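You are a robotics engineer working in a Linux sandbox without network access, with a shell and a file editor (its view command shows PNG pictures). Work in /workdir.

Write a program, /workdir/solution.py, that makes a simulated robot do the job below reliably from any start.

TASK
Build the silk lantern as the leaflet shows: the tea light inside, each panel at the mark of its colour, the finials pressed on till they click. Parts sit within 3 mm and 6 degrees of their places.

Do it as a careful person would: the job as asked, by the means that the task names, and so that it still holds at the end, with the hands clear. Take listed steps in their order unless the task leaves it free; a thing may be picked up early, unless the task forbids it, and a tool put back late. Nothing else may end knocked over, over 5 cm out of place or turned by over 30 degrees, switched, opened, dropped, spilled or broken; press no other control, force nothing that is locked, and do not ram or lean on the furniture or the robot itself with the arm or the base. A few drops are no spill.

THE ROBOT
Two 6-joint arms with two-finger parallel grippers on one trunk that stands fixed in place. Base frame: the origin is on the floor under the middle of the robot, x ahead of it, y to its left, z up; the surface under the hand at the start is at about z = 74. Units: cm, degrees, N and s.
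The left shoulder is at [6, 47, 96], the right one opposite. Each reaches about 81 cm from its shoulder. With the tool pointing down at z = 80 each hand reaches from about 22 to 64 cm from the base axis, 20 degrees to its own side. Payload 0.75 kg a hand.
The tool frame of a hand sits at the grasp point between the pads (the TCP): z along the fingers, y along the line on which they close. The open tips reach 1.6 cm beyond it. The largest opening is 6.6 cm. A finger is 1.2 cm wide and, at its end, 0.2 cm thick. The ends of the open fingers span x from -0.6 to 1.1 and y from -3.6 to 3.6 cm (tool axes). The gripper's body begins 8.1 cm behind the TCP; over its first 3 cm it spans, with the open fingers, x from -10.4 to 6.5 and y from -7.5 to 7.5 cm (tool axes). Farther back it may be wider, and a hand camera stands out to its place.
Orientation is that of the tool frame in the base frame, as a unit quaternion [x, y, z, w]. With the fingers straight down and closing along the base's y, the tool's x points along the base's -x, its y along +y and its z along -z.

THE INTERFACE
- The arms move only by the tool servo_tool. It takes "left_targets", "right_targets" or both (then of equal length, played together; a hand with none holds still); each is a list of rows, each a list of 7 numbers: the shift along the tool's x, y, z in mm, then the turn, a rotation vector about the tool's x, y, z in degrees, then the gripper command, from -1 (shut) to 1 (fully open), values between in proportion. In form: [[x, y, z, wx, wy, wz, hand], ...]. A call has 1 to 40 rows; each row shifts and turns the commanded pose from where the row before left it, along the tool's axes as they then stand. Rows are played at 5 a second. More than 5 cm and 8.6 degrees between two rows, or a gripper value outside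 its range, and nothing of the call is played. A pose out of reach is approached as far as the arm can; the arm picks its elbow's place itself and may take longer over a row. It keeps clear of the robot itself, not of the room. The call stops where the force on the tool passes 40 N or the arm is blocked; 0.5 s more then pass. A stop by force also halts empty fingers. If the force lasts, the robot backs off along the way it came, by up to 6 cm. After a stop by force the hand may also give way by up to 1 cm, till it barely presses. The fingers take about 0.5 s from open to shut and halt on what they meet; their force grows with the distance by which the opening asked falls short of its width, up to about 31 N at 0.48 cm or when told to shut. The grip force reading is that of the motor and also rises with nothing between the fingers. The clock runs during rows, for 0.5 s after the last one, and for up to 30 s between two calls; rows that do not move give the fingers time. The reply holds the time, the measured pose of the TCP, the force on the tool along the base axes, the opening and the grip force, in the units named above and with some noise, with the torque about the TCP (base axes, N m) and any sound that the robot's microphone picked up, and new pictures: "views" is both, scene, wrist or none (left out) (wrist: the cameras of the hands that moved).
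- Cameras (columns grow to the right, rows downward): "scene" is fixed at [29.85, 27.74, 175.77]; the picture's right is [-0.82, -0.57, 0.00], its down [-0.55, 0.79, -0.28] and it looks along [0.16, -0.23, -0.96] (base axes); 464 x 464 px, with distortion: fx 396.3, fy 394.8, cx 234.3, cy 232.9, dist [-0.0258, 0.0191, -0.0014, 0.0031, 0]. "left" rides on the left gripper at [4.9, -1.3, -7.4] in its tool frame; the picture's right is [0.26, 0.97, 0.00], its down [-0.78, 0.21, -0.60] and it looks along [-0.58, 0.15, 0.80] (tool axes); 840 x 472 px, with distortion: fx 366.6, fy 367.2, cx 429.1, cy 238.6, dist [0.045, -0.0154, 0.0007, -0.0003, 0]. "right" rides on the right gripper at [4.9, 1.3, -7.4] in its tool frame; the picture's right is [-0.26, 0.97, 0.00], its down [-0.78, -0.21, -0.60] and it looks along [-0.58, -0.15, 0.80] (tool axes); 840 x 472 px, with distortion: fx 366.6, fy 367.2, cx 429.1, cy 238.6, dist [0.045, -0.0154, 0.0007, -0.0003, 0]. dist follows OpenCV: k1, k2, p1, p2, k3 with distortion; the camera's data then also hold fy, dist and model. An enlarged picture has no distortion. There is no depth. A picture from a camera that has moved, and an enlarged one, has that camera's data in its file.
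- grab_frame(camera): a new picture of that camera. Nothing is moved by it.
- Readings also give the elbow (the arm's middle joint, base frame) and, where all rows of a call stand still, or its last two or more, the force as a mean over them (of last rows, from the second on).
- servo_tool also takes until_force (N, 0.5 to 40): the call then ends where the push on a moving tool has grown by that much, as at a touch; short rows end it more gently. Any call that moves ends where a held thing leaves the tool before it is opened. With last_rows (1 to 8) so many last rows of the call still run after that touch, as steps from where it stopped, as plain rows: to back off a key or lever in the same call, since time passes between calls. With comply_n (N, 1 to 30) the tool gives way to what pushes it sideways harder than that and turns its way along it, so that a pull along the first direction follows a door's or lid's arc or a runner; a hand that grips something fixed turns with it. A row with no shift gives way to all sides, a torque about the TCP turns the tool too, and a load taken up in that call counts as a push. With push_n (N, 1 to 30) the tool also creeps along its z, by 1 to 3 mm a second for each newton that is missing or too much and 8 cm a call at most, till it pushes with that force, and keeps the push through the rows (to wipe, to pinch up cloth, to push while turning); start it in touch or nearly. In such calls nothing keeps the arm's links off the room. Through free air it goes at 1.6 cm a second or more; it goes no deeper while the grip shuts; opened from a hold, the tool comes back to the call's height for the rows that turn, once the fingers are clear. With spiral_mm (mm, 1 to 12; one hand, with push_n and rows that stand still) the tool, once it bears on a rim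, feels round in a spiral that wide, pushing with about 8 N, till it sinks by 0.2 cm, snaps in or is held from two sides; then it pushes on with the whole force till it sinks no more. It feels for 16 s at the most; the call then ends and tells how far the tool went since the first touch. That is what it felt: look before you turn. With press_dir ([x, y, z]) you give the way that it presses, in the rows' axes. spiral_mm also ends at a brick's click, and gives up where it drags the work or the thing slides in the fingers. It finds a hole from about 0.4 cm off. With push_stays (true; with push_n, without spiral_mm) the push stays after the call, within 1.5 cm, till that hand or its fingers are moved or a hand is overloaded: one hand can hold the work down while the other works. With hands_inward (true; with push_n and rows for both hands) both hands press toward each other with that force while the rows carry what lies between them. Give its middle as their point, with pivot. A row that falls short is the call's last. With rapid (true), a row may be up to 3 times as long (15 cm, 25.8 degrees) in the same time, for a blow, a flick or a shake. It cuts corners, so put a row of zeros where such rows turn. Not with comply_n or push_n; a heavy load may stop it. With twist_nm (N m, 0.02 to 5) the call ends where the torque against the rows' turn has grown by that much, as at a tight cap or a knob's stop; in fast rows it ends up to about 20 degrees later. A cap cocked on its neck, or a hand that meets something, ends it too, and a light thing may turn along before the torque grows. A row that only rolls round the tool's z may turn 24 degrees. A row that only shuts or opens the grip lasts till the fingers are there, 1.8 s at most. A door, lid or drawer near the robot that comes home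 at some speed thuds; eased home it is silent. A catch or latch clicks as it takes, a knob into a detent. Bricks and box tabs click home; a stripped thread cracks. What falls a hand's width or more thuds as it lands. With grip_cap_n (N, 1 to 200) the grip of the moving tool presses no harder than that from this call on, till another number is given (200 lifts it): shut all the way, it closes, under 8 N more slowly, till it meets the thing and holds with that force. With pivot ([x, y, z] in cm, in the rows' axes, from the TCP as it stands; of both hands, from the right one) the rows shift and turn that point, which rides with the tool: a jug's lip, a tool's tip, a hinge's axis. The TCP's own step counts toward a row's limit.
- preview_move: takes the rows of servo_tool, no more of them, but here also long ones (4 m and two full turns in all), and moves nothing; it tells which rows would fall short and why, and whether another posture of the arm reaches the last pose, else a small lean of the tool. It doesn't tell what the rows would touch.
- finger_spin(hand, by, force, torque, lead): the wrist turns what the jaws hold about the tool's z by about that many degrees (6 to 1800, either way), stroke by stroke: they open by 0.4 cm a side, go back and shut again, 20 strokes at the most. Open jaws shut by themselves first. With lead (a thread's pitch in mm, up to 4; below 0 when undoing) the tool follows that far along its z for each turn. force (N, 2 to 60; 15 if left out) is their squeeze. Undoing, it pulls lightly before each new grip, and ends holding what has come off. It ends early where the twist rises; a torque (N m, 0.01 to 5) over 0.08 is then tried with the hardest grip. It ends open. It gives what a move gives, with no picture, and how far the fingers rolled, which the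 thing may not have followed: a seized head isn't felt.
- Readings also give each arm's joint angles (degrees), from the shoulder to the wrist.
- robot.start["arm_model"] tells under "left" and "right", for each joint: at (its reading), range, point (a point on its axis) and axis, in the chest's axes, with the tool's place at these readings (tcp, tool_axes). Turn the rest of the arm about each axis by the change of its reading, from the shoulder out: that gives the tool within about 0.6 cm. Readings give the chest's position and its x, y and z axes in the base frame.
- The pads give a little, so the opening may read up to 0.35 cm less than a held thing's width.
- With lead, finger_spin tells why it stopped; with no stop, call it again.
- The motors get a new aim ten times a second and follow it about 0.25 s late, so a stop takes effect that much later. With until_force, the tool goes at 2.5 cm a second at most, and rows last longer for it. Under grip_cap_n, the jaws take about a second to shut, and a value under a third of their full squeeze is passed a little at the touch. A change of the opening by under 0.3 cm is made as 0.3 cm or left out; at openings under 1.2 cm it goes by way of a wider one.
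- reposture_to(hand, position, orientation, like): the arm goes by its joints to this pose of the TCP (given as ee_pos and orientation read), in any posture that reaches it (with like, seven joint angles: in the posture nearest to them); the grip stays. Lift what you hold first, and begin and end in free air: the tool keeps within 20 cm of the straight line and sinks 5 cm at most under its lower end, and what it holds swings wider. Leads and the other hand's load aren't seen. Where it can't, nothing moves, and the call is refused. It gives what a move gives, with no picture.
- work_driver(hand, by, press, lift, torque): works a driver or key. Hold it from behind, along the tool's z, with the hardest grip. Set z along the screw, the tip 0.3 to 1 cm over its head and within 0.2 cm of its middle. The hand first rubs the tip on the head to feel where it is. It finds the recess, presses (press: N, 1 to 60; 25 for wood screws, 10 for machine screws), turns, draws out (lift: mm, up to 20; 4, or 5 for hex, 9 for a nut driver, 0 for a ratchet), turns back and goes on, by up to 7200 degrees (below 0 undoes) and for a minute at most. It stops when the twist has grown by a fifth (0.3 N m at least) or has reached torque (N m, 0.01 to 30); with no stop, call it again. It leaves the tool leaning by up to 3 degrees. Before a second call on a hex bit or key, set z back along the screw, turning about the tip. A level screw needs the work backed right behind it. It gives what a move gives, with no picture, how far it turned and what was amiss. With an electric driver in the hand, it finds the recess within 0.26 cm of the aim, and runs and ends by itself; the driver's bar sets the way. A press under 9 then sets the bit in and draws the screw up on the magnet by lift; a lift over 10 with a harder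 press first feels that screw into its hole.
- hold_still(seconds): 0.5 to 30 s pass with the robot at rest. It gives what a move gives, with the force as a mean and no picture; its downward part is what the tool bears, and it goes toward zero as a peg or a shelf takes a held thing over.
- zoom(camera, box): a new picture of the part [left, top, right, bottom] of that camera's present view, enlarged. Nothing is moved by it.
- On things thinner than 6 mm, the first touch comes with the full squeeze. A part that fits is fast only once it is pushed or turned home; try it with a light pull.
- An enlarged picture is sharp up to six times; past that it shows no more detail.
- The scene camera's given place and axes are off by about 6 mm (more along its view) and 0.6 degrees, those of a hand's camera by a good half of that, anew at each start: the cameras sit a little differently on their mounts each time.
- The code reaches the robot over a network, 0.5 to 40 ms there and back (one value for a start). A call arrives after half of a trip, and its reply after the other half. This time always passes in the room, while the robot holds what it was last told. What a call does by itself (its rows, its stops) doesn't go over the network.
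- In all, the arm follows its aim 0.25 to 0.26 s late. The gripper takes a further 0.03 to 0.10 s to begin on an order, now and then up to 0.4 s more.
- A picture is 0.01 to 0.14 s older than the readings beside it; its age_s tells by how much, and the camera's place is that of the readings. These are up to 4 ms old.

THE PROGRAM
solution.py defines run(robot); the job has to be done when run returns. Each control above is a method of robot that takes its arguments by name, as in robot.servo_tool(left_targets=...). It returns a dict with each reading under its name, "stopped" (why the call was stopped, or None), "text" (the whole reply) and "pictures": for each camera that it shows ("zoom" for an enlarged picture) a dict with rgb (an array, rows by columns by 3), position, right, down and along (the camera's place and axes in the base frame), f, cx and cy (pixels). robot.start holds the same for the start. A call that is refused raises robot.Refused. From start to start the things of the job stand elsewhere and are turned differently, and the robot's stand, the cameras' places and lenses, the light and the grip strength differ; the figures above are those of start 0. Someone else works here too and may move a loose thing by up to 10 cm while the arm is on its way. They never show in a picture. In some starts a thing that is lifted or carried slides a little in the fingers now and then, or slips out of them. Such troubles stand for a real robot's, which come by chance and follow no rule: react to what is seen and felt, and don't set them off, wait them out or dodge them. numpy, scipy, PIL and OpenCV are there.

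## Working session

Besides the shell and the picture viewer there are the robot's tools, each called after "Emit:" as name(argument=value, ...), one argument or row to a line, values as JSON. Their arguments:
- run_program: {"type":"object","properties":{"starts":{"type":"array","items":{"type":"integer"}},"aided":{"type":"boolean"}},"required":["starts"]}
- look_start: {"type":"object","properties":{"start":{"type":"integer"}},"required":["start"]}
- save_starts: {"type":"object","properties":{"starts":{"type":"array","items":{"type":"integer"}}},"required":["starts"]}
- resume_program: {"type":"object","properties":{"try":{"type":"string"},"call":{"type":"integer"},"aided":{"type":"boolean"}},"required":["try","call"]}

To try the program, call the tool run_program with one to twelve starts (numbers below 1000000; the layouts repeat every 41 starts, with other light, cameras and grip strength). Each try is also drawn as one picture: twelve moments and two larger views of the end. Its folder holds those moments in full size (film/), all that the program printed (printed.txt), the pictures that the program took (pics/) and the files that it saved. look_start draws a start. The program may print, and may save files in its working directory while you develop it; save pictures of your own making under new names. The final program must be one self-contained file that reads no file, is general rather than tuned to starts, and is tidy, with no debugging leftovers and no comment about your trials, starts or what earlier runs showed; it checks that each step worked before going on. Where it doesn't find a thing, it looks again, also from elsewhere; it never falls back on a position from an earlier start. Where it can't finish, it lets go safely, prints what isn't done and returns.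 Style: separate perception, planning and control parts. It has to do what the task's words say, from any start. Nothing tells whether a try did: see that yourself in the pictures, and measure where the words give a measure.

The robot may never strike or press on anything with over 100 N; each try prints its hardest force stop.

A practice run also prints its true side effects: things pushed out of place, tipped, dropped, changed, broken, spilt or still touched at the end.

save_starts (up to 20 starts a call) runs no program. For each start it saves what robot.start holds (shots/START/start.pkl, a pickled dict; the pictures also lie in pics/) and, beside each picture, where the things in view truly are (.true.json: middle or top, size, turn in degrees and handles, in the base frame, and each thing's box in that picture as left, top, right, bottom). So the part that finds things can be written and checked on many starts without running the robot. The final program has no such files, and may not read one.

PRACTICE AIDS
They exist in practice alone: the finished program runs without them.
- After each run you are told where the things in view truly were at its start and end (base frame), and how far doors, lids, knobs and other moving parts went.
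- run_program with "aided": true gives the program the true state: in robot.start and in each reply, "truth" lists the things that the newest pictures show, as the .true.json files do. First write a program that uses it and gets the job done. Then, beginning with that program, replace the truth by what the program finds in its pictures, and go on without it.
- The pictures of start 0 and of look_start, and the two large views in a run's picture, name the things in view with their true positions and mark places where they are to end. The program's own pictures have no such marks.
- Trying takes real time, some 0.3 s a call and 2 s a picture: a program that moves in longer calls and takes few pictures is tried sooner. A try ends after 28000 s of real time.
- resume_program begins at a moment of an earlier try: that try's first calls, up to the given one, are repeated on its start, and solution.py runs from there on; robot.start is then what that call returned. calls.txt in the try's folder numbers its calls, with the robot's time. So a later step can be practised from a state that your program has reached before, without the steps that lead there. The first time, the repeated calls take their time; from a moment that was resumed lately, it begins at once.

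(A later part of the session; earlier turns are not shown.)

```bash
cd /workdir; cat src/f_planning.py
```

```text
# =============================================================================
# Planning
# =============================================================================

class Trouble(Exception):
    """A step did not go as planned."""


DOWN = np.diag([-1., 1, -1])


def grasp(point, tilt, depth):
    """A tool pose that closes along a thing's y, with `point` on the pads, `depth` from their tips.

    A positive tilt puts the camera on the hand's high side.
    """
    rotation = turn(EY * tilt * DEG) @ DOWN
    return pose_of(point - rotation @ (Gripper.PAD_MIDDLE, 0, Gripper.TIP - depth), rotation)


def backed(pose, distance):
    """A tool pose drawn back along the fingers."""
    return pose @ pose_of(-EZ * distance)


def raised(poses, height):
    return pose_of(EZ * height) @ poses


def both_ways(*tilts):
    return sorted({*tilts, *(-tilt for tilt in tilts)})


# Per kind of part: its width in the grip, the opening to take it with, the lift that frees it,
# how far above its seat it first meets the lantern, and its grasps with what each costs in sight.
Handling = namedtuple("Handling", "width opening lift entry play grasps")
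HANDLING = {
    "base": Handling(.6, 2.6, 1., 0, 0,
                     [(flat_pose(ROD_SPOT, ROD_SPOT, 0, k * np.pi / 4) @ grasp(EZ * z, tilt, .6), z / 4)
                      for z in (9, 12.2) for k in range(8) for tilt in (-25, 0, 15, 30, 45)]),
    "light": Handling(3.8, 5.4, 1.5, PLATE_TOP - RECESS, .08,
                      [(grasp(EZ * 1.4, tilt, .55), 0) for tilt in both_ways(0, 10, 20, 30, 45, 90)]),
    "post": Handling(2.2, 4.2, 1.5, ROD_TOP - SEAT, .06,
                     [(grasp(EZ * 8.2, tilt, .9), max(0, -8 - tilt, tilt - 20) / 15)
                      for tilt in both_ways(0, 8, 15, 22, 30, 38, 46, 90)]),
    "panel": Handling(.3, 2.4, 2.5, SEAT + POST_HEIGHT - PLATE_TOP, .04,
                      [(grasp(np.array([x, 0, 8.3]), tilt, .8), (x + 2) / 5 + max(0, -tilt) / 20)
                       for x in (-2, -1, 0, 1, 2) for tilt in both_ways(0, 10, 20, 30, 40)]),
    "frame": Handling(3.0, 4.4, 1.5, ROD_TOP - SEAT - POST_HEIGHT, .06,
                      [(grasp(np.array([0, y, .5]), tilt, .35), abs(tilt) / 20)
                       for y in (5.1, -5.1) for tilt in both_ways(0, 10, 20, 30)]),
    "finial": Handling(1.8, 3.2, 1.5, ROD_TOP - SEAT - POST_HEIGHT - FRAME_THICK, .06,
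                       [(grasp(EZ * .9, tilt, .65 - min(abs(tilt), 45) / 300), max(0, tilt + 20) / 30)
                        for tilt in both_ways(0, 10, 20, 32, 45, 60, 90, 110)])}
HOVER, APPROACH = 4.5, 2.


class Obstacles:
    """Solid boxes and a floor, for measuring how much room is left around a set of balls."""

    def __init__(self, solids):
        frames = np.array([pose @ pose_of(centre) for boxes, pose in solids for centre, _ in boxes]).reshape(-1, 4, 4)
        self.centres, self.axes = frames[:, :3, 3], frames[:, :3, :3]
        self.halves = np.array([half for boxes, _ in solids for _, half in boxes]).reshape(-1, 3)

    def room(self, balls, pose, floor=TABLE):
        points, radii = carry(pose, balls[:, :3]), balls[:, 3]
        low, high = points.min(axis=0) - 4, points.max(axis=0) + 4
        extent = np.einsum("nij,nj->ni", np.abs(self.axes), self.halves)
        near = np.all((self.centres + extent > low) & (self.centres - extent < high), axis=1)
        outside = np.abs((points - self.centres[near, None]) @ self.axes[near]) - self.halves[near, None]
        distances = norm(np.maximum(outside, 0), axis=2) + np.minimum(outside.max(axis=2), 0)
        return min(np.min(distances - radii, initial=3), np.min(points[:, 2] - radii) - floor)


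# One carry: the arm, the turn under which the thing is taken, the grasp, the pose to bring it to,
# which of the goals that is (None for a stop on the way), and the cost of all that is still to do.
Leg = namedtuple("Leg", "limb variant grasp target goal cost")


class Planner:
    """Chooses where to look from, how to take and bring the parts, and the ways between."""

    RELAY, TRAIL = 4., 24.
    CLEAR_HEIGHT = TABLE + 15.5

    def __init__(self, scene, eyes):
        self.scene, self.eyes, self.stands = scene, eyes, {}

    @staticmethod
    def strain(limb, tools):
        """Grows as the joints near their limits or the arm is stretched, and is infinite beyond that."""
        margin = limb.kinematics.margin(limb.joints_for(tools))
        spare = np.maximum(limb.kinematics.SPAN - norm(limb.kinematics.wrist(tools), axis=-1), 0)
        return np.where(margin > 0, np.exp(-np.abs(margin) / (7 * DEG)) + 3 * np.exp(-spare / .9), np.inf)

    def effort(self, limb, tools, rise):
        """The cost of working at tool poses, from which the hand has to rise and to draw back."""
        tilt = np.arccos(np.clip(-tools[..., 2, 2], -1, 1))
        cost, down = np.full(tilt.shape, np.inf), tilt < 56 * DEG
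        tools = tools[down]
        cost[down] = (tilt[down] / (30 * DEG)) ** 2 + np.max(
            [self.strain(limb, poses) for poses in (tools, raised(tools, rise), backed(tools, HOVER))], axis=0)
        return cost

    @staticmethod
    def hand_fits(obstacles, tool, opening, rise, floor=TABLE, least=0.):
        balls = Gripper.balls(opening)
        poses = [tool, *(backed(tool, back) for back in (1.5, 3, HOVER)),
                 *(raised(tool, height) for height in np.arange(rise, 0, -2.5))]
        return all(obstacles.room(balls, pose, floor) > least for pose in poses)

    def footing(self, thing, tools, opening):
        """A cost for grasps whose finger tips come down lower than a board, but not over bare table."""
        tips = np.array([(Gripper.PAD_MIDDLE, side * (opening / 2 + .1), Gripper.TIP) for side in (1, -1)])
        tips = tips @ tools[..., :3, :3].swapaxes(-1, -2) + tools[..., None, :3, 3]
        room = self.eyes.read_cells(self.room_on_table(thing, 1)[1], tips)
        return np.sum((tips[..., 2] < TABLE + BOARD_THICK + .2) * np.exp(-room / .5), axis=-1)

    # ---- Carrying -------------------------------------------------------------------------------

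    def room_on_table(self, but, rim=5):
        """For each cell of the table, the distance to the nearest one that may not be bare."""
        cells, bare = table_grid(self.eyes.CELL), self.eyes.bare_table()
        for thing in sorted(self.scene.known(), key=lambda thing: thing is not but):
            if thing.parent is None:
                outline = (carry(thing.pose(), thing.shape.point)[:, 1::-1] - cells[0, 0, 1::-1]) / self.eyes.CELL
                hull = cv2.convexHull(np.round(outline).astype(np.int32))
                cv2.fillConvexPoly(bare, hull, int(thing is but))
                if thing is but:
                    cv2.polylines(bare, [hull], True, 1, rim)
        return cells, cv2.distanceTransform(np.pad(bare, 1), cv2.DIST_L2, 5)[1:-1, 1:-1] * self.eyes.CELL

    def stops(self, thing):
        """Poses on the bare table at which a thing can be set down to be taken anew."""
        (cells, room), shape = self.room_on_table(thing), thing.shape
        on_its_side = abs(thing.pose()[2, 2]) < .75
        points = cells[room > 2 + (shape.radius if on_its_side else np.abs(shape.point[:, :2]).max() * 1.4)]
        reaches = np.array([norm((points - limb.kinematics.shoulder)[:, :2], axis=1) for limb in self.scene.limbs.values()])
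        points = points[np.argsort(np.abs(reaches.min(axis=0) - 47) + .15 * norm(points - thing.centre(), axis=1))]
        points = points[distinct(points, 7, 14)]
        stops = [flat_pose(*point, yaw * DEG) for point in points for yaw in ((0,) if shape.round else (0, 30, 60))]
        if on_its_side:
            side = lying(shape.height, HANDLING[thing.kind].width / 2)
            stops += [flat_pose(*point, yaw * DEG) @ side for point in points[:4] for yaw in range(0, 360, 45)]
        return stops

    def lift(self, thing):
        """How far a part has to be lifted to come free."""
        handling = HANDLING[thing.kind]
        return handling.entry + APPROACH if thing.parent is self.scene.base else handling.lift

    def carrying(self, thing, goals):
        """The next leg of the best way to bring a thing to one of the goal poses."""
        scene, handling, symmetries = self.scene, HANDLING[thing.kind], thing.shape.symmetries
        limbs, holder = list(scene.limbs.values()), scene.holder(thing)
        grasps, handicaps = map(list, zip(*handling.grasps))
        if holder:
            grasps.append(inverse(thing.local))
            handicaps.append(handicaps[np.argmin([norm(each - grasps[-1]) for each in grasps[:-1]])])
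        places = np.array([thing.pose(), *goals, *([] if thing.kind == "panel" else self.stops(thing))])
        is_goal = (np.arange(len(places)) > 0) & (np.arange(len(places)) <= len(goals))
        rises = np.where(is_goal, handling.entry + APPROACH, handling.lift)
        rises[0] = self.lift(thing)
        tools = (places[:, None] @ symmetries)[:, :, None] @ np.array(grasps)
        costs = np.array([[self.effort(limb, *place) for place in zip(tools, rises)] for limb in limbs])
        costs[:, is_goal] += handicaps
        costs[:, 0] += self.footing(thing, tools[0], handling.opening)
        floors = (thing.shape.point @ places[:, 2, :3].T).min(axis=0) + places[:, 2, 3]
        if holder:
            costs[..., -1][[limb is not holder for limb in limbs]] = costs[:, 0] = np.inf
            costs[limbs.index(holder), 0, 0, -1] = 0
        obstacles, cleared = Obstacles(scene.solids(but=(thing, *limbs))), set()
        while True:
            least = costs.min(axis=2)
            legs = (least[:, :, None] + least[:, None]).transpose(1, 2, 0, 3).reshape(len(places), len(places), -1)
            to_go, prices = np.where(is_goal, 0, np.inf), legs.min(axis=2)
            for _ in range(2):
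                to_go = np.where(is_goal, 0, self.RELAY + np.min(prices + to_go, axis=1))
            to_go[0] = np.inf
            cost, here, ends = np.min(prices[0] + to_go), 0, []
            if not np.isfinite(cost):
                raise Trouble(f"no way to bring the {thing.name} to its place")
            while not is_goal[here]:
                there = np.argmin(prices[here] + to_go)
                arm, hold = divmod(legs[here, there].argmin(), len(grasps))
                ends += [(arm, place, costs[arm, place, :, hold].argmin(), hold) for place in (here, there)]
                here = there
            for end in ends[bool(holder):]:
                if end not in cleared and not self.hand_fits(obstacles, tools[end[1:]], handling.opening, rises[end[1]],
                                                             floors[end[1]], -.3 if holder and end[3] == len(grasps) - 1 else 0):
                    costs[:, end[1], end[2], end[3]] = np.inf
                    break
                cleared.add(end)
            else:
                (arm, _, variant, hold), (_, place, turned, _) = ends[:2]
                return Leg(limbs[arm], symmetries[variant], grasps[hold], places[place] @ symmetries[turned],
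                           place - 1 if is_goal[place] else None, cost)

    # ---- The place of the base ------------------------------------------------------------------

    def awkwardness(self, bases, jobs):
        """For poses of the base, what it would cost to do some jobs: a part, its seat and a weight each."""
        total, limbs = np.zeros(len(bases)), self.scene.limbs.values()
        for thing, seat, weight in jobs:
            handling, symmetries = HANDLING[thing.kind], thing.shape.symmetries
            grasps, handicaps = map(np.array, zip(*handling.grasps))
            holds = symmetries[::1 + len(symmetries) // 8, None] @ grasps if thing.shape.round else symmetries[:, None] @ grasps
            picks = np.array([self.effort(limb, thing.pose() @ holds, handling.lift).min(axis=0) for limb in limbs])
            if thing.kind != "panel":
                picks = np.minimum(picks, picks.min() + self.RELAY)
            goals = bases @ seat
            puts = np.array([self.effort(limb, goals[:, None, None] @ holds, handling.entry + APPROACH + .5).min(axis=1)
                             for limb in limbs]) + handicaps
            shoulder = min((limb.kinematics.shoulder for limb in limbs), key=lambda point: norm(point - thing.centre()))
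            total += weight * np.minimum((picks[:, None] + puts).min(axis=(0, 2)),
                                         norm((goals[:, :3, 3] - shoulder)[:, :2], axis=1).clip(50) - 38)
        return total

    def trails(self, corner, count):
        """Random ways of one rod with two straight legs each, and how the base would trail behind it."""
        base, rng = self.scene.base.pose(), self.eyes.rng
        rod = carry(base, SEATS["post"][corner][:3, 3])[:2]
        ends = rng.uniform((22, -18), (base[0, 3] + 8, 20), (count, 2))
        bends = (rod + ends) / 2 + rng.normal(size=(count, 2)) * rng.uniform(0, 5, (count, 1))
        rods = np.concatenate([np.linspace(rod + 0 * ends, bends, 10, endpoint=False), np.linspace(bends, ends, 11)])
        headings = [np.full(count, np.arctan2(*(rod - base[:2, 3])[::-1]))]
        for dx, dy in np.diff(rods, axis=0).transpose(0, 2, 1):
            headings.append(headings[-1] + (np.cos(headings[-1]) * dy - np.sin(headings[-1]) * dx) / self.TRAIL)
        headings = np.array(headings)[..., None]
        centres = rods - ROD_SPOT * 2 ** .5 * np.concatenate([np.cos(headings), np.sin(headings)], axis=-1)
        cloud = np.concatenate([centres, headings - headings[0] + yaw_of(base)], axis=-1).transpose(1, 0, 2)
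        return flat_poses(cloud.reshape(-1, 3), TABLE).reshape(count, -1, 4, 4)

    def sliding(self, jobs):
        """How to drag the base by a rod to where the arms reach it better, or None.

        The leg comes with the shifts of the hand along the way.
        """
        scene, handling, room = self.scene, HANDLING["base"], self.room_on_table(self.scene.base)[1]
        limbs, start = list(scene.limbs.values()), scene.base.pose()
        rim = at_height(np.linspace(square(7.4), np.roll(square(7.4), 1, 0), 6, endpoint=False).reshape(-1, 2), 0)
        options = []
        for corner in range(4):
            ways = self.trails(corner, 1500)
            outlines = rim @ ways[..., :2, :3].swapaxes(-1, -2) + ways[..., None, :2, 3]
            space = self.eyes.read_cells(room, outlines).min(axis=2)
            fine = np.flatnonzero((space.min(axis=1) >= min(1.2, space[0, 0])) & (space[:, -1] > 1.4))
            fine = fine[np.argsort(ways[fine, -1, 0, 3] + .5 * np.abs(ways[fine, -1, 1, 3]))]
            ends = np.c_[ways[fine, -1, :2, 3], 12 * ways[fine, -1, :2, 0]]
            options += [(corner, ways[k], space[k, -1]) for k in fine[distinct(ends, 1.3, 70)]]
        present, *costs = self.awkwardness(np.array([start, *(way[-1] for _, way, _ in options)]), jobs)
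        costs = np.add(costs, [1 / space for *_, space in options])
        obstacles = Obstacles(scene.solids(but=limbs))
        grasps, handicaps = map(np.array, zip(*handling.grasps))
        for k in np.argsort(costs)[:np.sum(costs < present - 1.5)]:
            corner, way, _ = options[k]
            shifts = (way @ SEATS["post"][corner] - start @ SEATS["post"][corner]) * np.outer((1, 1, 0, 0), (0, 0, 0, 1))
            tools = start @ QUARTERS[corner] @ grasps
            prices = np.array([self.effort(limb, tools + shifts[::5, None], HOVER).max(axis=0) + handicaps for limb in limbs])
            for arm, hold in zip(*np.unravel_index(np.argsort(prices, axis=None), prices.shape)):
                if np.isfinite(prices[arm, hold]) and self.hand_fits(obstacles, tools[hold], handling.opening, 0):
                    return Leg(limbs[arm], QUARTERS[corner], grasps[hold], way[-1], None, costs[k]), shifts[:, :3, 3]
        return None

    # ---- Ways -----------------------------------------------------------------------------------

    def load(self, limb, gap):
        """Balls around a hand and what it holds, in the tool frame, and what is in their way."""
        held, balls = self.scene.held(limb), [Gripper.balls(gap)]
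        for thing in held:
            lining = np.vstack([box_balls(centre, half, .9, .2) for centre, half in thing.shape.boxes])
            balls.append(np.c_[carry(thing.local, lining[:, :3]), lining[:, 3]])
        return np.vstack(balls), Obstacles(self.scene.solids(but=(limb, *held)))

    def lifts(self, limb, joints, balls):
        """Postures above the given one, the first being itself, each with its lowest point."""
        tool, postures = limb.tool_at(joints), [joints]
        inward = limb.kinematics.shoulder - tool[:3, 3]
        inward = np.r_[inward[:2], 0] / norm(inward[:2])
        amounts = np.arange(0, 16, 1.)
        for height in (3, 6, 9, 12, 15, 19):
            high = raised(tool, height)
            for poses in ([shifted(high, inward * amount) for amount in amounts],
                          [nudged(high, np.r_[0, 0, 0, np.cross(EZ, inward) * amount / 20]) for amount in amounts]):
                solutions = limb.joints_for(np.array(poses))
                fine = np.flatnonzero(limb.kinematics.margin(solutions) > 0)
                if len(fine) and not np.allclose(solutions[fine[0]], postures[-1]):
                    postures.append(solutions[fine[0]])
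        return [(posture, np.min(carry(limb.tool_at(posture), balls[:, :3])[:, 2])) for posture in postures]

    def route(self, limb, goal, gap):
        """Joint postures that lead clear of everything to a tool pose, high up if it is far."""
        start, end = limb.joints, limb.joints_for(goal)
        if not limb.kinematics.margin(end) > -6 * DEG:
            raise Trouble("out of reach")
        balls, obstacles = self.load(limb, gap)
        ends = [(pose[:3, 3], obstacles.room(balls, pose)) for pose in (limb.tool.pose(), goal)]

        def length(a, b):
            step = step_between(limb.tool_at(a), limb.tool_at(b))
            return norm(step[:3]) + 10 * np.abs(b - a).max()

        shortfalls = {}

        def shortfall(a, b):
            if (a.tobytes(), b.tobytes()) not in shortfalls:
                poses = [limb.tool_at(joints) for joints in np.linspace(a, b, 2 + int(length(a, b) / 1.2))]
                shortfalls[a.tobytes(), b.tobytes()] = max(
                    min(1.5, *(room - .15 + .2 * norm(pose[:3, 3] - point) for point, room in ends))
                    - obstacles.room(balls, pose) for pose in poses)
            return shortfalls[a.tobytes(), b.tobytes()]

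        options = []
        for (first, low1), (second, low2) in itertools.product(*(self.lifts(limb, joints, balls) for joints in (start, end))):
            span = norm((limb.tool_at(first) - limb.tool_at(second))[:2, 3])
            lowness = max(0, self.CLEAR_HEIGHT - low1) + max(0, self.CLEAR_HEIGHT - low2)
            cost = length(start, first) + length(first, second) + length(second, end) + lowness * np.clip(span / 4 - 1, 0, 3)
            options.append((cost, [start, first, second, end]))
        options = [way for _, way in sorted(options, key=lambda option: option[0])][:60]
        for tolerance in (0, .5, 1.):
            for way in options:
                if all(shortfall(way[k], way[k + 1]) <= tolerance for k in (0, 2, 1)):
                    return [b for a, b in zip(way, way[1:]) if a is not b]
        raise Trouble("no clear way")

    # ---- Viewpoints -----------------------------------------------------------------------------

    def standpoints(self, limb):
        """Tool poses in reach, high above the table."""
        if limb.name not in self.stands:
            poses = np.array([
                pose_of(limb.kinematics.shoulder * (1, 1, 0)) @ spin(EZ, -limb.kinematics.side * bearing * DEG)
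                @ pose_of((radius, 0, z)) @ spin(EY, -tilt * DEG) @ pose_of(rotation=DOWN)
                for bearing in range(-4, 70, 9) for radius in range(26, 63, 6) for z in (94, 101) for tilt in (0, 22)])
            poses = (poses[:, None] @ np.array([spin(EZ, k * np.pi / 6) for k in range(12)])).reshape(-1, 4, 4)
            fine = (self.strain(limb, poses) < .5) & (poses[:, 0, 3] > 22) & (poses[:, 0, 3] < 58)
            self.stands[limb.name] = poses[fine]
        return self.stands[limb.name]

    def sight(self, limb, tools, points):
        """How well each point is seen from each tool pose with the hand open, from 0 to 1."""
        cameras, lens = tools @ limb.camera.local, self.eyes.lenses[limb.name]
        rays = (points - cameras[:, None, :3, 3]).astype(np.float32)
        local, distances = rays @ cameras[:, :3, :3].astype(np.float32), norm(rays, axis=2)
        shown = lens.shows(lens.project(local)) & (local[..., 2] > 3)
        return shown * (rays[..., 2] / distances) ** 2 / (1 + (distances / 38) ** 4)

    def viewpoint(self, limb, points, weights, used):
        """The tool pose with the best sight of the weighted points that differs from those used."""
        tools = self.standpoints(limb)
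        worth = np.concatenate([self.sight(limb, part, points) @ weights for part in np.array_split(tools, 8)])
        joints = limb.joints_for(tools)
        worth /= 1 + .06 * np.abs(joints - limb.joints).max(axis=1)
        for view in used:
            if view.limb is limb:
                apart = norm((joints - view.joints) * [2, 2, 2, 1, 1, .5], axis=1)
                worth *= 1 - .6 * np.exp(-(apart / .5) ** 2)
        return tools[worth.argmax()], worth.max()

    def outlook(self, limb, points, other_eyes, distances, rises, hands=()):
        """A pose from which a hand sees some points near by and otherwise than other eyes do, or None.

        The hands are the boxes and poses of the other hand while it works there.
        """
        lens, middle = self.eyes.lenses[limb.name], points.mean(axis=0)
        home = np.arctan2(*(limb.kinematics.shoulder - middle)[1::-1])
        aim = spin(EX, np.arctan2(100 - lens.centre[1], lens.focal[1]))
        cameras = np.array([
            pose_of(middle) @ spin(EZ, home + bearing * DEG) @ spin(EY, -rise * DEG) @ pose_of(EX * distance)
            @ spin(EY, -np.pi / 2) for bearing in range(-180, 180, 18) for rise in rises for distance in distances])
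        rolls = np.array([spin(EZ, k * np.pi / 6) @ aim for k in range(12)])
        stands = np.concatenate([[limb.tool.pose()], (cameras[:, None] @ rolls).reshape(-1, 4, 4) @ inverse(limb.camera.local)])
        stands = stands[self.strain(limb, stands) < .8]
        if hands:
            stands = stands[(stands[:, 1, 3] - middle[1]) * limb.kinematics.side > 7]
        eyes = (stands @ limb.camera.local)[:, :3, 3]
        rays = middle - eyes
        worth = np.min([norm(np.cross(rays, middle - eye), axis=1) / norm(middle - eye) for eye in other_eyes], axis=0)
        worth /= norm(rays, axis=1) ** 1.6
        travel = np.abs(limb.joints_for(stands) - limb.joints).max(axis=1)
        worth *= (self.sight(limb, stands, points) > 0).mean(axis=1) ** 2 / (1 + .1 * travel + .5 * (travel > 1e-3))
        limbs = self.scene.limbs.values()
        solids = self.scene.solids(but=(*limbs, *filter(self.scene.holder, self.scene.things)))
        obstacles, balls = Obstacles([*solids, *hands]), Gripper.balls(Gripper.OPEN)
        for k in np.argsort(-worth)[:300]:
            hidden = np.any([blocked(carry(inverse(pose), eyes[k]), carry(inverse(pose), points), boxes, 0)
                             for boxes, pose in [*solids, *hands[:1]]], axis=0)
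            if hidden.mean() < .3 and obstacles.room(balls, stands[k], TABLE + 1.5) > 2.5:
                return stands[k]
        return None
```

```bash
cd /workdir; cat src/g_control.py; cat dev/rec.py
```

```text
# =============================================================================
# Control
# =============================================================================

class Arm:
    """Moves one arm. Each joint is commanded ahead of its goal by what its friction holds back."""

    # How far the command leads each joint while that moves down and while it moves up.
    LEADS = np.array([[-.18, -2.3, -.6, -.07, -.27, -.1], [.18, 0, .3, .07, .2, .1]]) * DEG
    WAIST_SLACK = .06 * DEG

    def __init__(self, robot, scene, limb):
        self.robot, self.scene, self.limb = robot, scene, limb
        self.leads, self.senses = self.LEADS.copy(), np.zeros(6, int)
        self.opening, self.command, self.clicked = Gripper.OPEN, limb.joints, False

    def synchronise(self):
        """Makes the robot's commanded pose a known one."""
        kinematics, self.command = self.limb.kinematics, self.limb.joints
        pose = kinematics.tool(self.command)
        self.scene.read(self.robot.reposture_to(
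            hand=self.limb.name, position=pose[:3, 3].tolist(),
            orientation=Rotation.from_matrix(pose[:3, :3]).as_quat().tolist(),
            like=kinematics.to_readings(self.command).tolist()))

    def lead(self, joints):
        lead = self.leads[self.senses, range(6)]
        reach = norm(self.limb.kinematics.wrist(self.limb.kinematics.tool(joints))[:2])
        lead[1] -= (reach - 50) * (.045, .015)[self.senses[1]] * DEG
        return lead

    def play(self, commands, **options):
        """Sends joint commands as rows. The reply to the last call is returned."""
        kinematics, steps = self.limb.kinematics, []
        for before, after in zip([self.command, *commands], commands):
            size = np.abs(step_between(kinematics.tool(before), kinematics.tool(after)))
            count = 1 + int(max(norm(size[:3]) / 4.7, norm(size[3:]) / (8.2 * DEG)))
            steps += list(np.linspace(before, after, count + 1)[1:])
        for first in range(0, len(steps), 40):
            rows = []
            for joints in steps[first:first + 40]:
                step = inverse(kinematics.tool(self.command)) @ kinematics.tool(joints)
                rows.append(np.r_[10 * step[:3, 3], rotvec(step[:3, :3]) / DEG,
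                                  2 * self.opening / Gripper.OPEN - 1].tolist())
                self.command = joints
            reply = self.robot.servo_tool(**{self.limb.name + "_targets": rows}, **options)
            self.scene.read(reply)
            self.clicked |= any(sound in str(reply.get("heard")) for sound in ("snap", "click"))
            if reply["stopped"] or np.abs(self.command - self.limb.joints).max() > 9 * DEG:
                self.synchronise()
                return {**reply, "stopped": reply["stopped"] or "fell short"}
        return reply

    def follow(self, path, carry_on=False, **options):
        """Takes the joints along a path, one posture a row. False if the move was stopped.

        To carry on is to keep the present lead in every joint that does not turn back.
        """
        before = turning_points = self.limb.joints
        commands, bias = [], carry_on * (self.command - before - self.lead(before))
        for joints in path:
            ahead = (joints - turning_points) * (2 * self.senses - 1)
            reverse = ahead < -.05 * DEG
            self.senses = np.where(reverse, 1 - self.senses, self.senses)
            turning_points = np.where(reverse | (ahead > 0), joints, turning_points)
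            bias = np.where(reverse, 0, bias)
            commands.append(joints + self.lead(joints) + bias)
        if self.play(commands, **options)["stopped"]:
            return False
        error = self.command - self.limb.joints - self.lead(self.limb.joints)
        error = .6 * np.clip(error, -.6 * DEG, .6 * DEG) * ((self.limb.joints - before) * (2 * self.senses - 1) > .15 * DEG)
        self.leads[self.senses, range(6)] += error
        self.leads[1 - self.senses, range(6)] += error / 2
        return True

    @staticmethod
    def eased(seconds):
        """The parts of a move that are done after each row, with a soft start and end."""
        count = max(1, int(np.ceil(5 * seconds)))
        times = np.arange(1, count + 1) / count
        return (times + 3 * times * times * (3 - 2 * times)) / 4

    def travel(self, postures, speed=13.):
        """Goes through joint postures, pausing at each of them."""
        path, here = [], self.limb.joints
        for posture in postures:
            step = step_between(self.limb.tool_at(here), self.limb.tool_at(posture))
            seconds = .4 + max(norm(step[:3]) / speed, np.abs(posture - here).max() / (30 * DEG))
            path += [here + part * (posture - here) for part in self.eased(seconds)] + [posture]
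            here = posture
        if not self.follow(path):
            raise Trouble("the arm met something on its way")

    def glide(self, goal, speed=4., **options):
        """Moves the tool in a straight line. False if the move was stopped."""
        start = self.limb.tool.pose()
        step = step_between(start, goal)
        parts = self.eased(.2 + (norm(step[:3]) + 10 * norm(step[3:])) / speed)
        path = self.limb.joints_for(np.array([nudged(start, part * step) for part in parts]))
        if np.isnan(path).any():
            raise Trouble("out of reach")
        return self.follow(path, **options)

    def shift(self, shift, rows=1, **options):
        """Shifts the command without turning it."""
        kinematics = self.limb.kinematics
        start = kinematics.tool(self.command)
        path = kinematics.solve(np.array([shifted(start, shift * (k + 1) / rows) for k in range(rows)]))
        if np.isnan(path).any():
            raise Trouble("out of reach")
        return not self.play(path, **options)["stopped"]

    def hover(self, node, goal, *heights):
        """Takes what rides with the tool through some heights over a pose."""
        tool = goal @ inverse(node.pose()) @ self.limb.tool.pose()
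        for k, height in enumerate(heights):
            if not self.glide(self.limb.above(tool, height), carry_on=k > 0):
                raise Trouble("the hand met something")

    def home_in(self, node, goal, tolerance):
        """Lowers what rides with the tool to just over a pose, by small shifts that close the gap.

        The elbow's friction turns a shift outward into a drop inward, so the way leads inward only.
        """
        limb, restarts = self.limb, 0
        for _ in range(70):
            outward, sideways, reach = limb.bearings()
            error = step_between(node.pose(), goal)
            out, side, height = error[:3] @ outward, error[:3] @ sideways, -error[2]
            allowed = tolerance * (1 + restarts / 4)
            aligned = np.hypot(out, side) < allowed
            self.note("home", np.r_[out * 10, side * 10, height * 10, error[3:] / DEG].round(1))
            if aligned and -.1 < height < .22:
                return height
            give = .7 * max((limb.kinematics.wrist(limb.tool.pose())[2]) / reach, 0)
            if height < .08 or out > .8 * allowed + give * (height - .15) or norm(error[3:]) > (1 + restarts / 3) * DEG:
                restarts += 1
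                self.hover(node, goal, 2.5, 1.3)
                continue
            descent = np.clip(height - (.12 if aligned else .35) + 2 * min(out, 0), 0, .25)
            slack = max(self.WAIST_SLACK - np.sign(side) * (self.command - limb.joints)[0], 0) * reach
            self.shift(outward * np.clip(.7 * out, -.12, give * descent) - EZ * descent
                       + sideways * (.8 * side + np.sign(side) * slack * (abs(side) > allowed / 2)))
        raise Trouble("the hand does not settle")

    def reach(self, goal):
        """Lowers the tool from just over a pose onto it; there is no need to hit it exactly."""
        for _ in range(6):
            error = step_between(self.limb.tool.pose(), goal)[:3]
            self.note("reach", (error * 10).round(1))
            if error[2] > -.08:
                return
            outward = self.limb.bearings()[0]
            error -= outward * (max(error @ outward, 0) + .3 * min(error @ outward, 0))
            if not self.shift(error * (.8, .8, .8 if error[2] > -.3 else .55), 2):
                raise Trouble("the hand met something")

    def stroke(self, depth, speed=1., **options):
        """Moves the command straight down, and tells how far the tool has followed."""
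        start = self.limb.tool.pose()
        self.shift(-EZ * depth, 1 + int(abs(depth) / speed * 5), **options)
        return (start - self.limb.tool.pose())[2, 3]

    def press(self, most=34.):
        """Pushes straight down till a click is heard or the force is at its limit, and eases off again."""
        start = self.limb.tool.pose()
        for _ in range(22):
            drift = (self.limb.tool.pose() - start)[:3, 3]
            self.note("press", drift * 10, self.limb.force)
            if self.clicked or norm(self.limb.force) > most or not self.shift(-drift * (.4, .4, 0) - .3 * EZ, 2):
                break
        self.glide(self.limb.tool.pose())

    def note(self, *words):
        pass

    def grip(self, opening, **options):
        self.opening = opening
        self.play([self.command] * 2, **options)

    def picture(self):
        return self.play([self.command], views="wrist")["pictures"][self.limb.name]

import pickle, time, os, io, traceback
class Recorder:
    """Development wrapper: logs every call with its pictures."""
    def __init__(s,robot):
        s.r=robot; s.Refused=robot.Refused; s.start=robot.start; s.log=[]; s.t0=time.time(); s.inside=0; s.first=0; s.npic=0; s.keep('start',{},robot.start)
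    def keep(s,name,kw,rep):
        d={k:v for k,v in rep.items() if k!='pictures'}
        d['pictures']={c:{**{k:v for k,v in p.items() if k!='rgb'},'file':os.path.abspath('raw_%04d_%s.png'%(s.first+len(s.log),c))} for c,p in rep.get('pictures',{}).items()}
        for c,p in rep.get('pictures',{}).items():cv2.imwrite(d['pictures'][c]['file'],p['rgb'][:,:,::-1],[cv2.IMWRITE_PNG_COMPRESSION,1])
        s.log.append((name,kw,d)); s.last=d
    def __getattr__(s,name):
        def call(**kw):
            t=time.time(); rep=getattr(s.r,name)(**kw); rep['real']=time.time()-t; s.inside+=rep['real']; s.keep(name,kw,rep); s.npic+=len(rep.get('pictures',{}))
            if rep.get('stopped'):say('STOPPED',rep['stopped'])
            extra=[l for l in rep['text'].split('\n') if not l.startswith(('t:','left','right','chest','stopped'))]
            if extra:say('TEXT',*extra)
            return rep
        return call
    def count(s):return s.first+len(s.log)-1
    def save(s):
        pickle.dump(s.log,open('log.pkl','wb')); print('calls',s.count(),'pictures',s.npic,'t',s.last.get('t'),'real %.0f s, in calls %.0f s'%(time.time()-s.t0,s.inside))
REC=[None]
def say(*w):
    r=REC[0]
    with open('notes.txt','a') as f:print('%d t%s'%(r.count(),r.last.get('t')) if r else '',*[np.array2string(x,precision=2,suppress_small=True,max_line_width=200).replace('\n','') if isinstance(x,np.ndarray) else round(float(x),2) if isinstance(x,float) else x for x in w],file=f)
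class Saver(pickle.Pickler):
    def persistent_id(s,o):
        if isinstance(o,Recorder):return ('robot',)
        if isinstance(o,type) and globals().get(o.__name__) is o and o is not Rotation:return ('class',o.__name__)
    def reducer_override(s,o):
        if type(o).__name__=='View':
            d={k:v for k,v in vars(o).items() if k not in('linear','distances')};d['distances']=None
            return copyreg.__newobj__,(type(o),),d
        return NotImplemented
import copyreg
class Loader(pickle.Unpickler):
    def persistent_load(s,p):return REC[0] if p[0]=='robot' else globals()[p[1]]
def checkpoint(b,tag):
    n=REC[0].count();say('CHECKPOINT',tag)
    with open('state_%d.pkl'%n,'wb') as f:Saver(f).dump(b)
def restore(path):
    b=Loader(open(path,'rb')).load()
    for v in [*b.views,*b.eyes.lenses.values()]:v.linear=(65535*(np.arange(256)/255)**2.2).astype(np.uint16)[v.rgb]
    for v in b.eyes.lenses.values():
        if not hasattr(v,'reference'):v.reference=(cv2.transform(v.log_rgb(),FEATURES)-v.colour)[0,0].astype(np.float32)
    if REC[0]:REC[0].first=int(path.split('_')[-1][:-4])
    return b
def overlay(eyes,view,thing,fitter,fit):
    if not getattr(eyes,'tracing',0):return
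    sc=eyes.scene;cam=view.limb.camera
    if not hasattr(view,'canvas'):view.canvas=view.rgb[:,:,::-1].copy();view.number=getattr(view,'shot',REC[0].count())
    if fit:
        fitter.refine(fit.pose,fit.pose,np.eye(6)*1e-10)
        for p,h in zip(*fitter.debug[:2]):cv2.circle(view.canvas,tuple(np.round(p*16).astype(int).tolist()),12,(0,255,0) if h>.4 else (0,0,255),-1,cv2.LINE_AA,4)
        e=step_between(thing.pose(),cam.pose()@fit.pose)
        say('  fit',thing.name,'m %.2f seen %.0f like %.2f sur %.0f'%(fit.matched,fit.seen,fitter.likeness(fit.pose[None],True)[0][0],sc.surprise(cam,thing,fit)),np.r_[e[:3]*10,e[3:]/DEG].round(1))
    else:say('  fit',thing.name,'none')
    cv2.imwrite('fit_%04d.jpg'%view.number,view.canvas)
def hooks():
    Arm.note=lambda s,*w:say(*w);Builder.note=lambda s,*w:checkpoint(s,'') if w[0]=='CHECKPOINT' else say(*w);Eyes.note=overlay;track=Eyes.track
    def traced(s,*a,**k):
        s.tracing=1
        try:return track(s,*a,**k)
        finally:s.tracing=0
    Eyes.track=traced
    play=Arm.play
    def played(s,commands,**o):
        c,j=s.command,s.limb.joints;r=play(s,commands,**o)
        if 0:say('  J',len(commands),'cmd',(s.command-c)/DEG,'got',(s.limb.joints-j)/DEG,'lag',(s.command-s.limb.joints)/DEG)
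        return r
    Arm.play=played
def truth_of(name):
    return [t for t in REC[0].last.get('truth',[]) if name in t['name']]
_hooks=hooks
def hooks():
    _hooks();snap=Builder.snap
    def snapped(s,limb):
        v=snap(s,limb);v.shot=REC[0].count();return v
    Builder.snap=snapped
def spiral_hook():
    count=[0];thread=Builder.thread
    def seek(self,thing,limbs,seat):
        arm,handling=self.arms[limbs[-1]],HANDLING[thing.kind];limb=arm.limb
        if thing.kind not in('finial','post') or getattr(thing,'tried',0)>=2:return thread(self,thing,limbs,seat)
        thing.tried=getattr(thing,'tried',0)+1;count[0]+=1;a=count[0]*2.4
        arm.hover(thing,self.mouth(thing,seat),1.3);self.watch(thing,limbs,seat)
        mouth=self.mouth(thing,seat);off=.22*np.array([np.cos(a),np.sin(a),0]);b0=self.scene.base.pose();l0=thing.local
        left=arm.home_in(thing,shifted(mouth,off),handling.play);arm.stroke(left+.15)
        say('SPIRAL from',step_between(mouth,thing.pose())[:3]*10,limb.force)
        down=limb.kinematics.tool(arm.command)[:3,:3].T@-EZ
        r=arm.robot.servo_tool(**{limb.name+'_targets':[[0,0,0,0,0,0,-1]]*3},push_n=8,spiral_mm=5,press_dir=down.tolist())
        self.scene.read(r);arm.clicked|='snap' in str(r.get('heard'))
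        say('SPIRAL to',step_between(mouth,thing.pose())[:3]*10,limb.force);arm.synchronise();self.jostle(thing,seat);self.watch(thing,limbs,seat)
        error=step_between(self.mouth(thing,seat),thing.pose())
        say('SPIRAL seen',np.r_[error[:3]*10,error[3:]/DEG],'base moved',step_between(b0,self.scene.base.pose())*10,'in hand',step_between(l0,thing.local)*[10,10,10,57,57,57])
        return error[2]<-.5
    Builder.thread=seek
```

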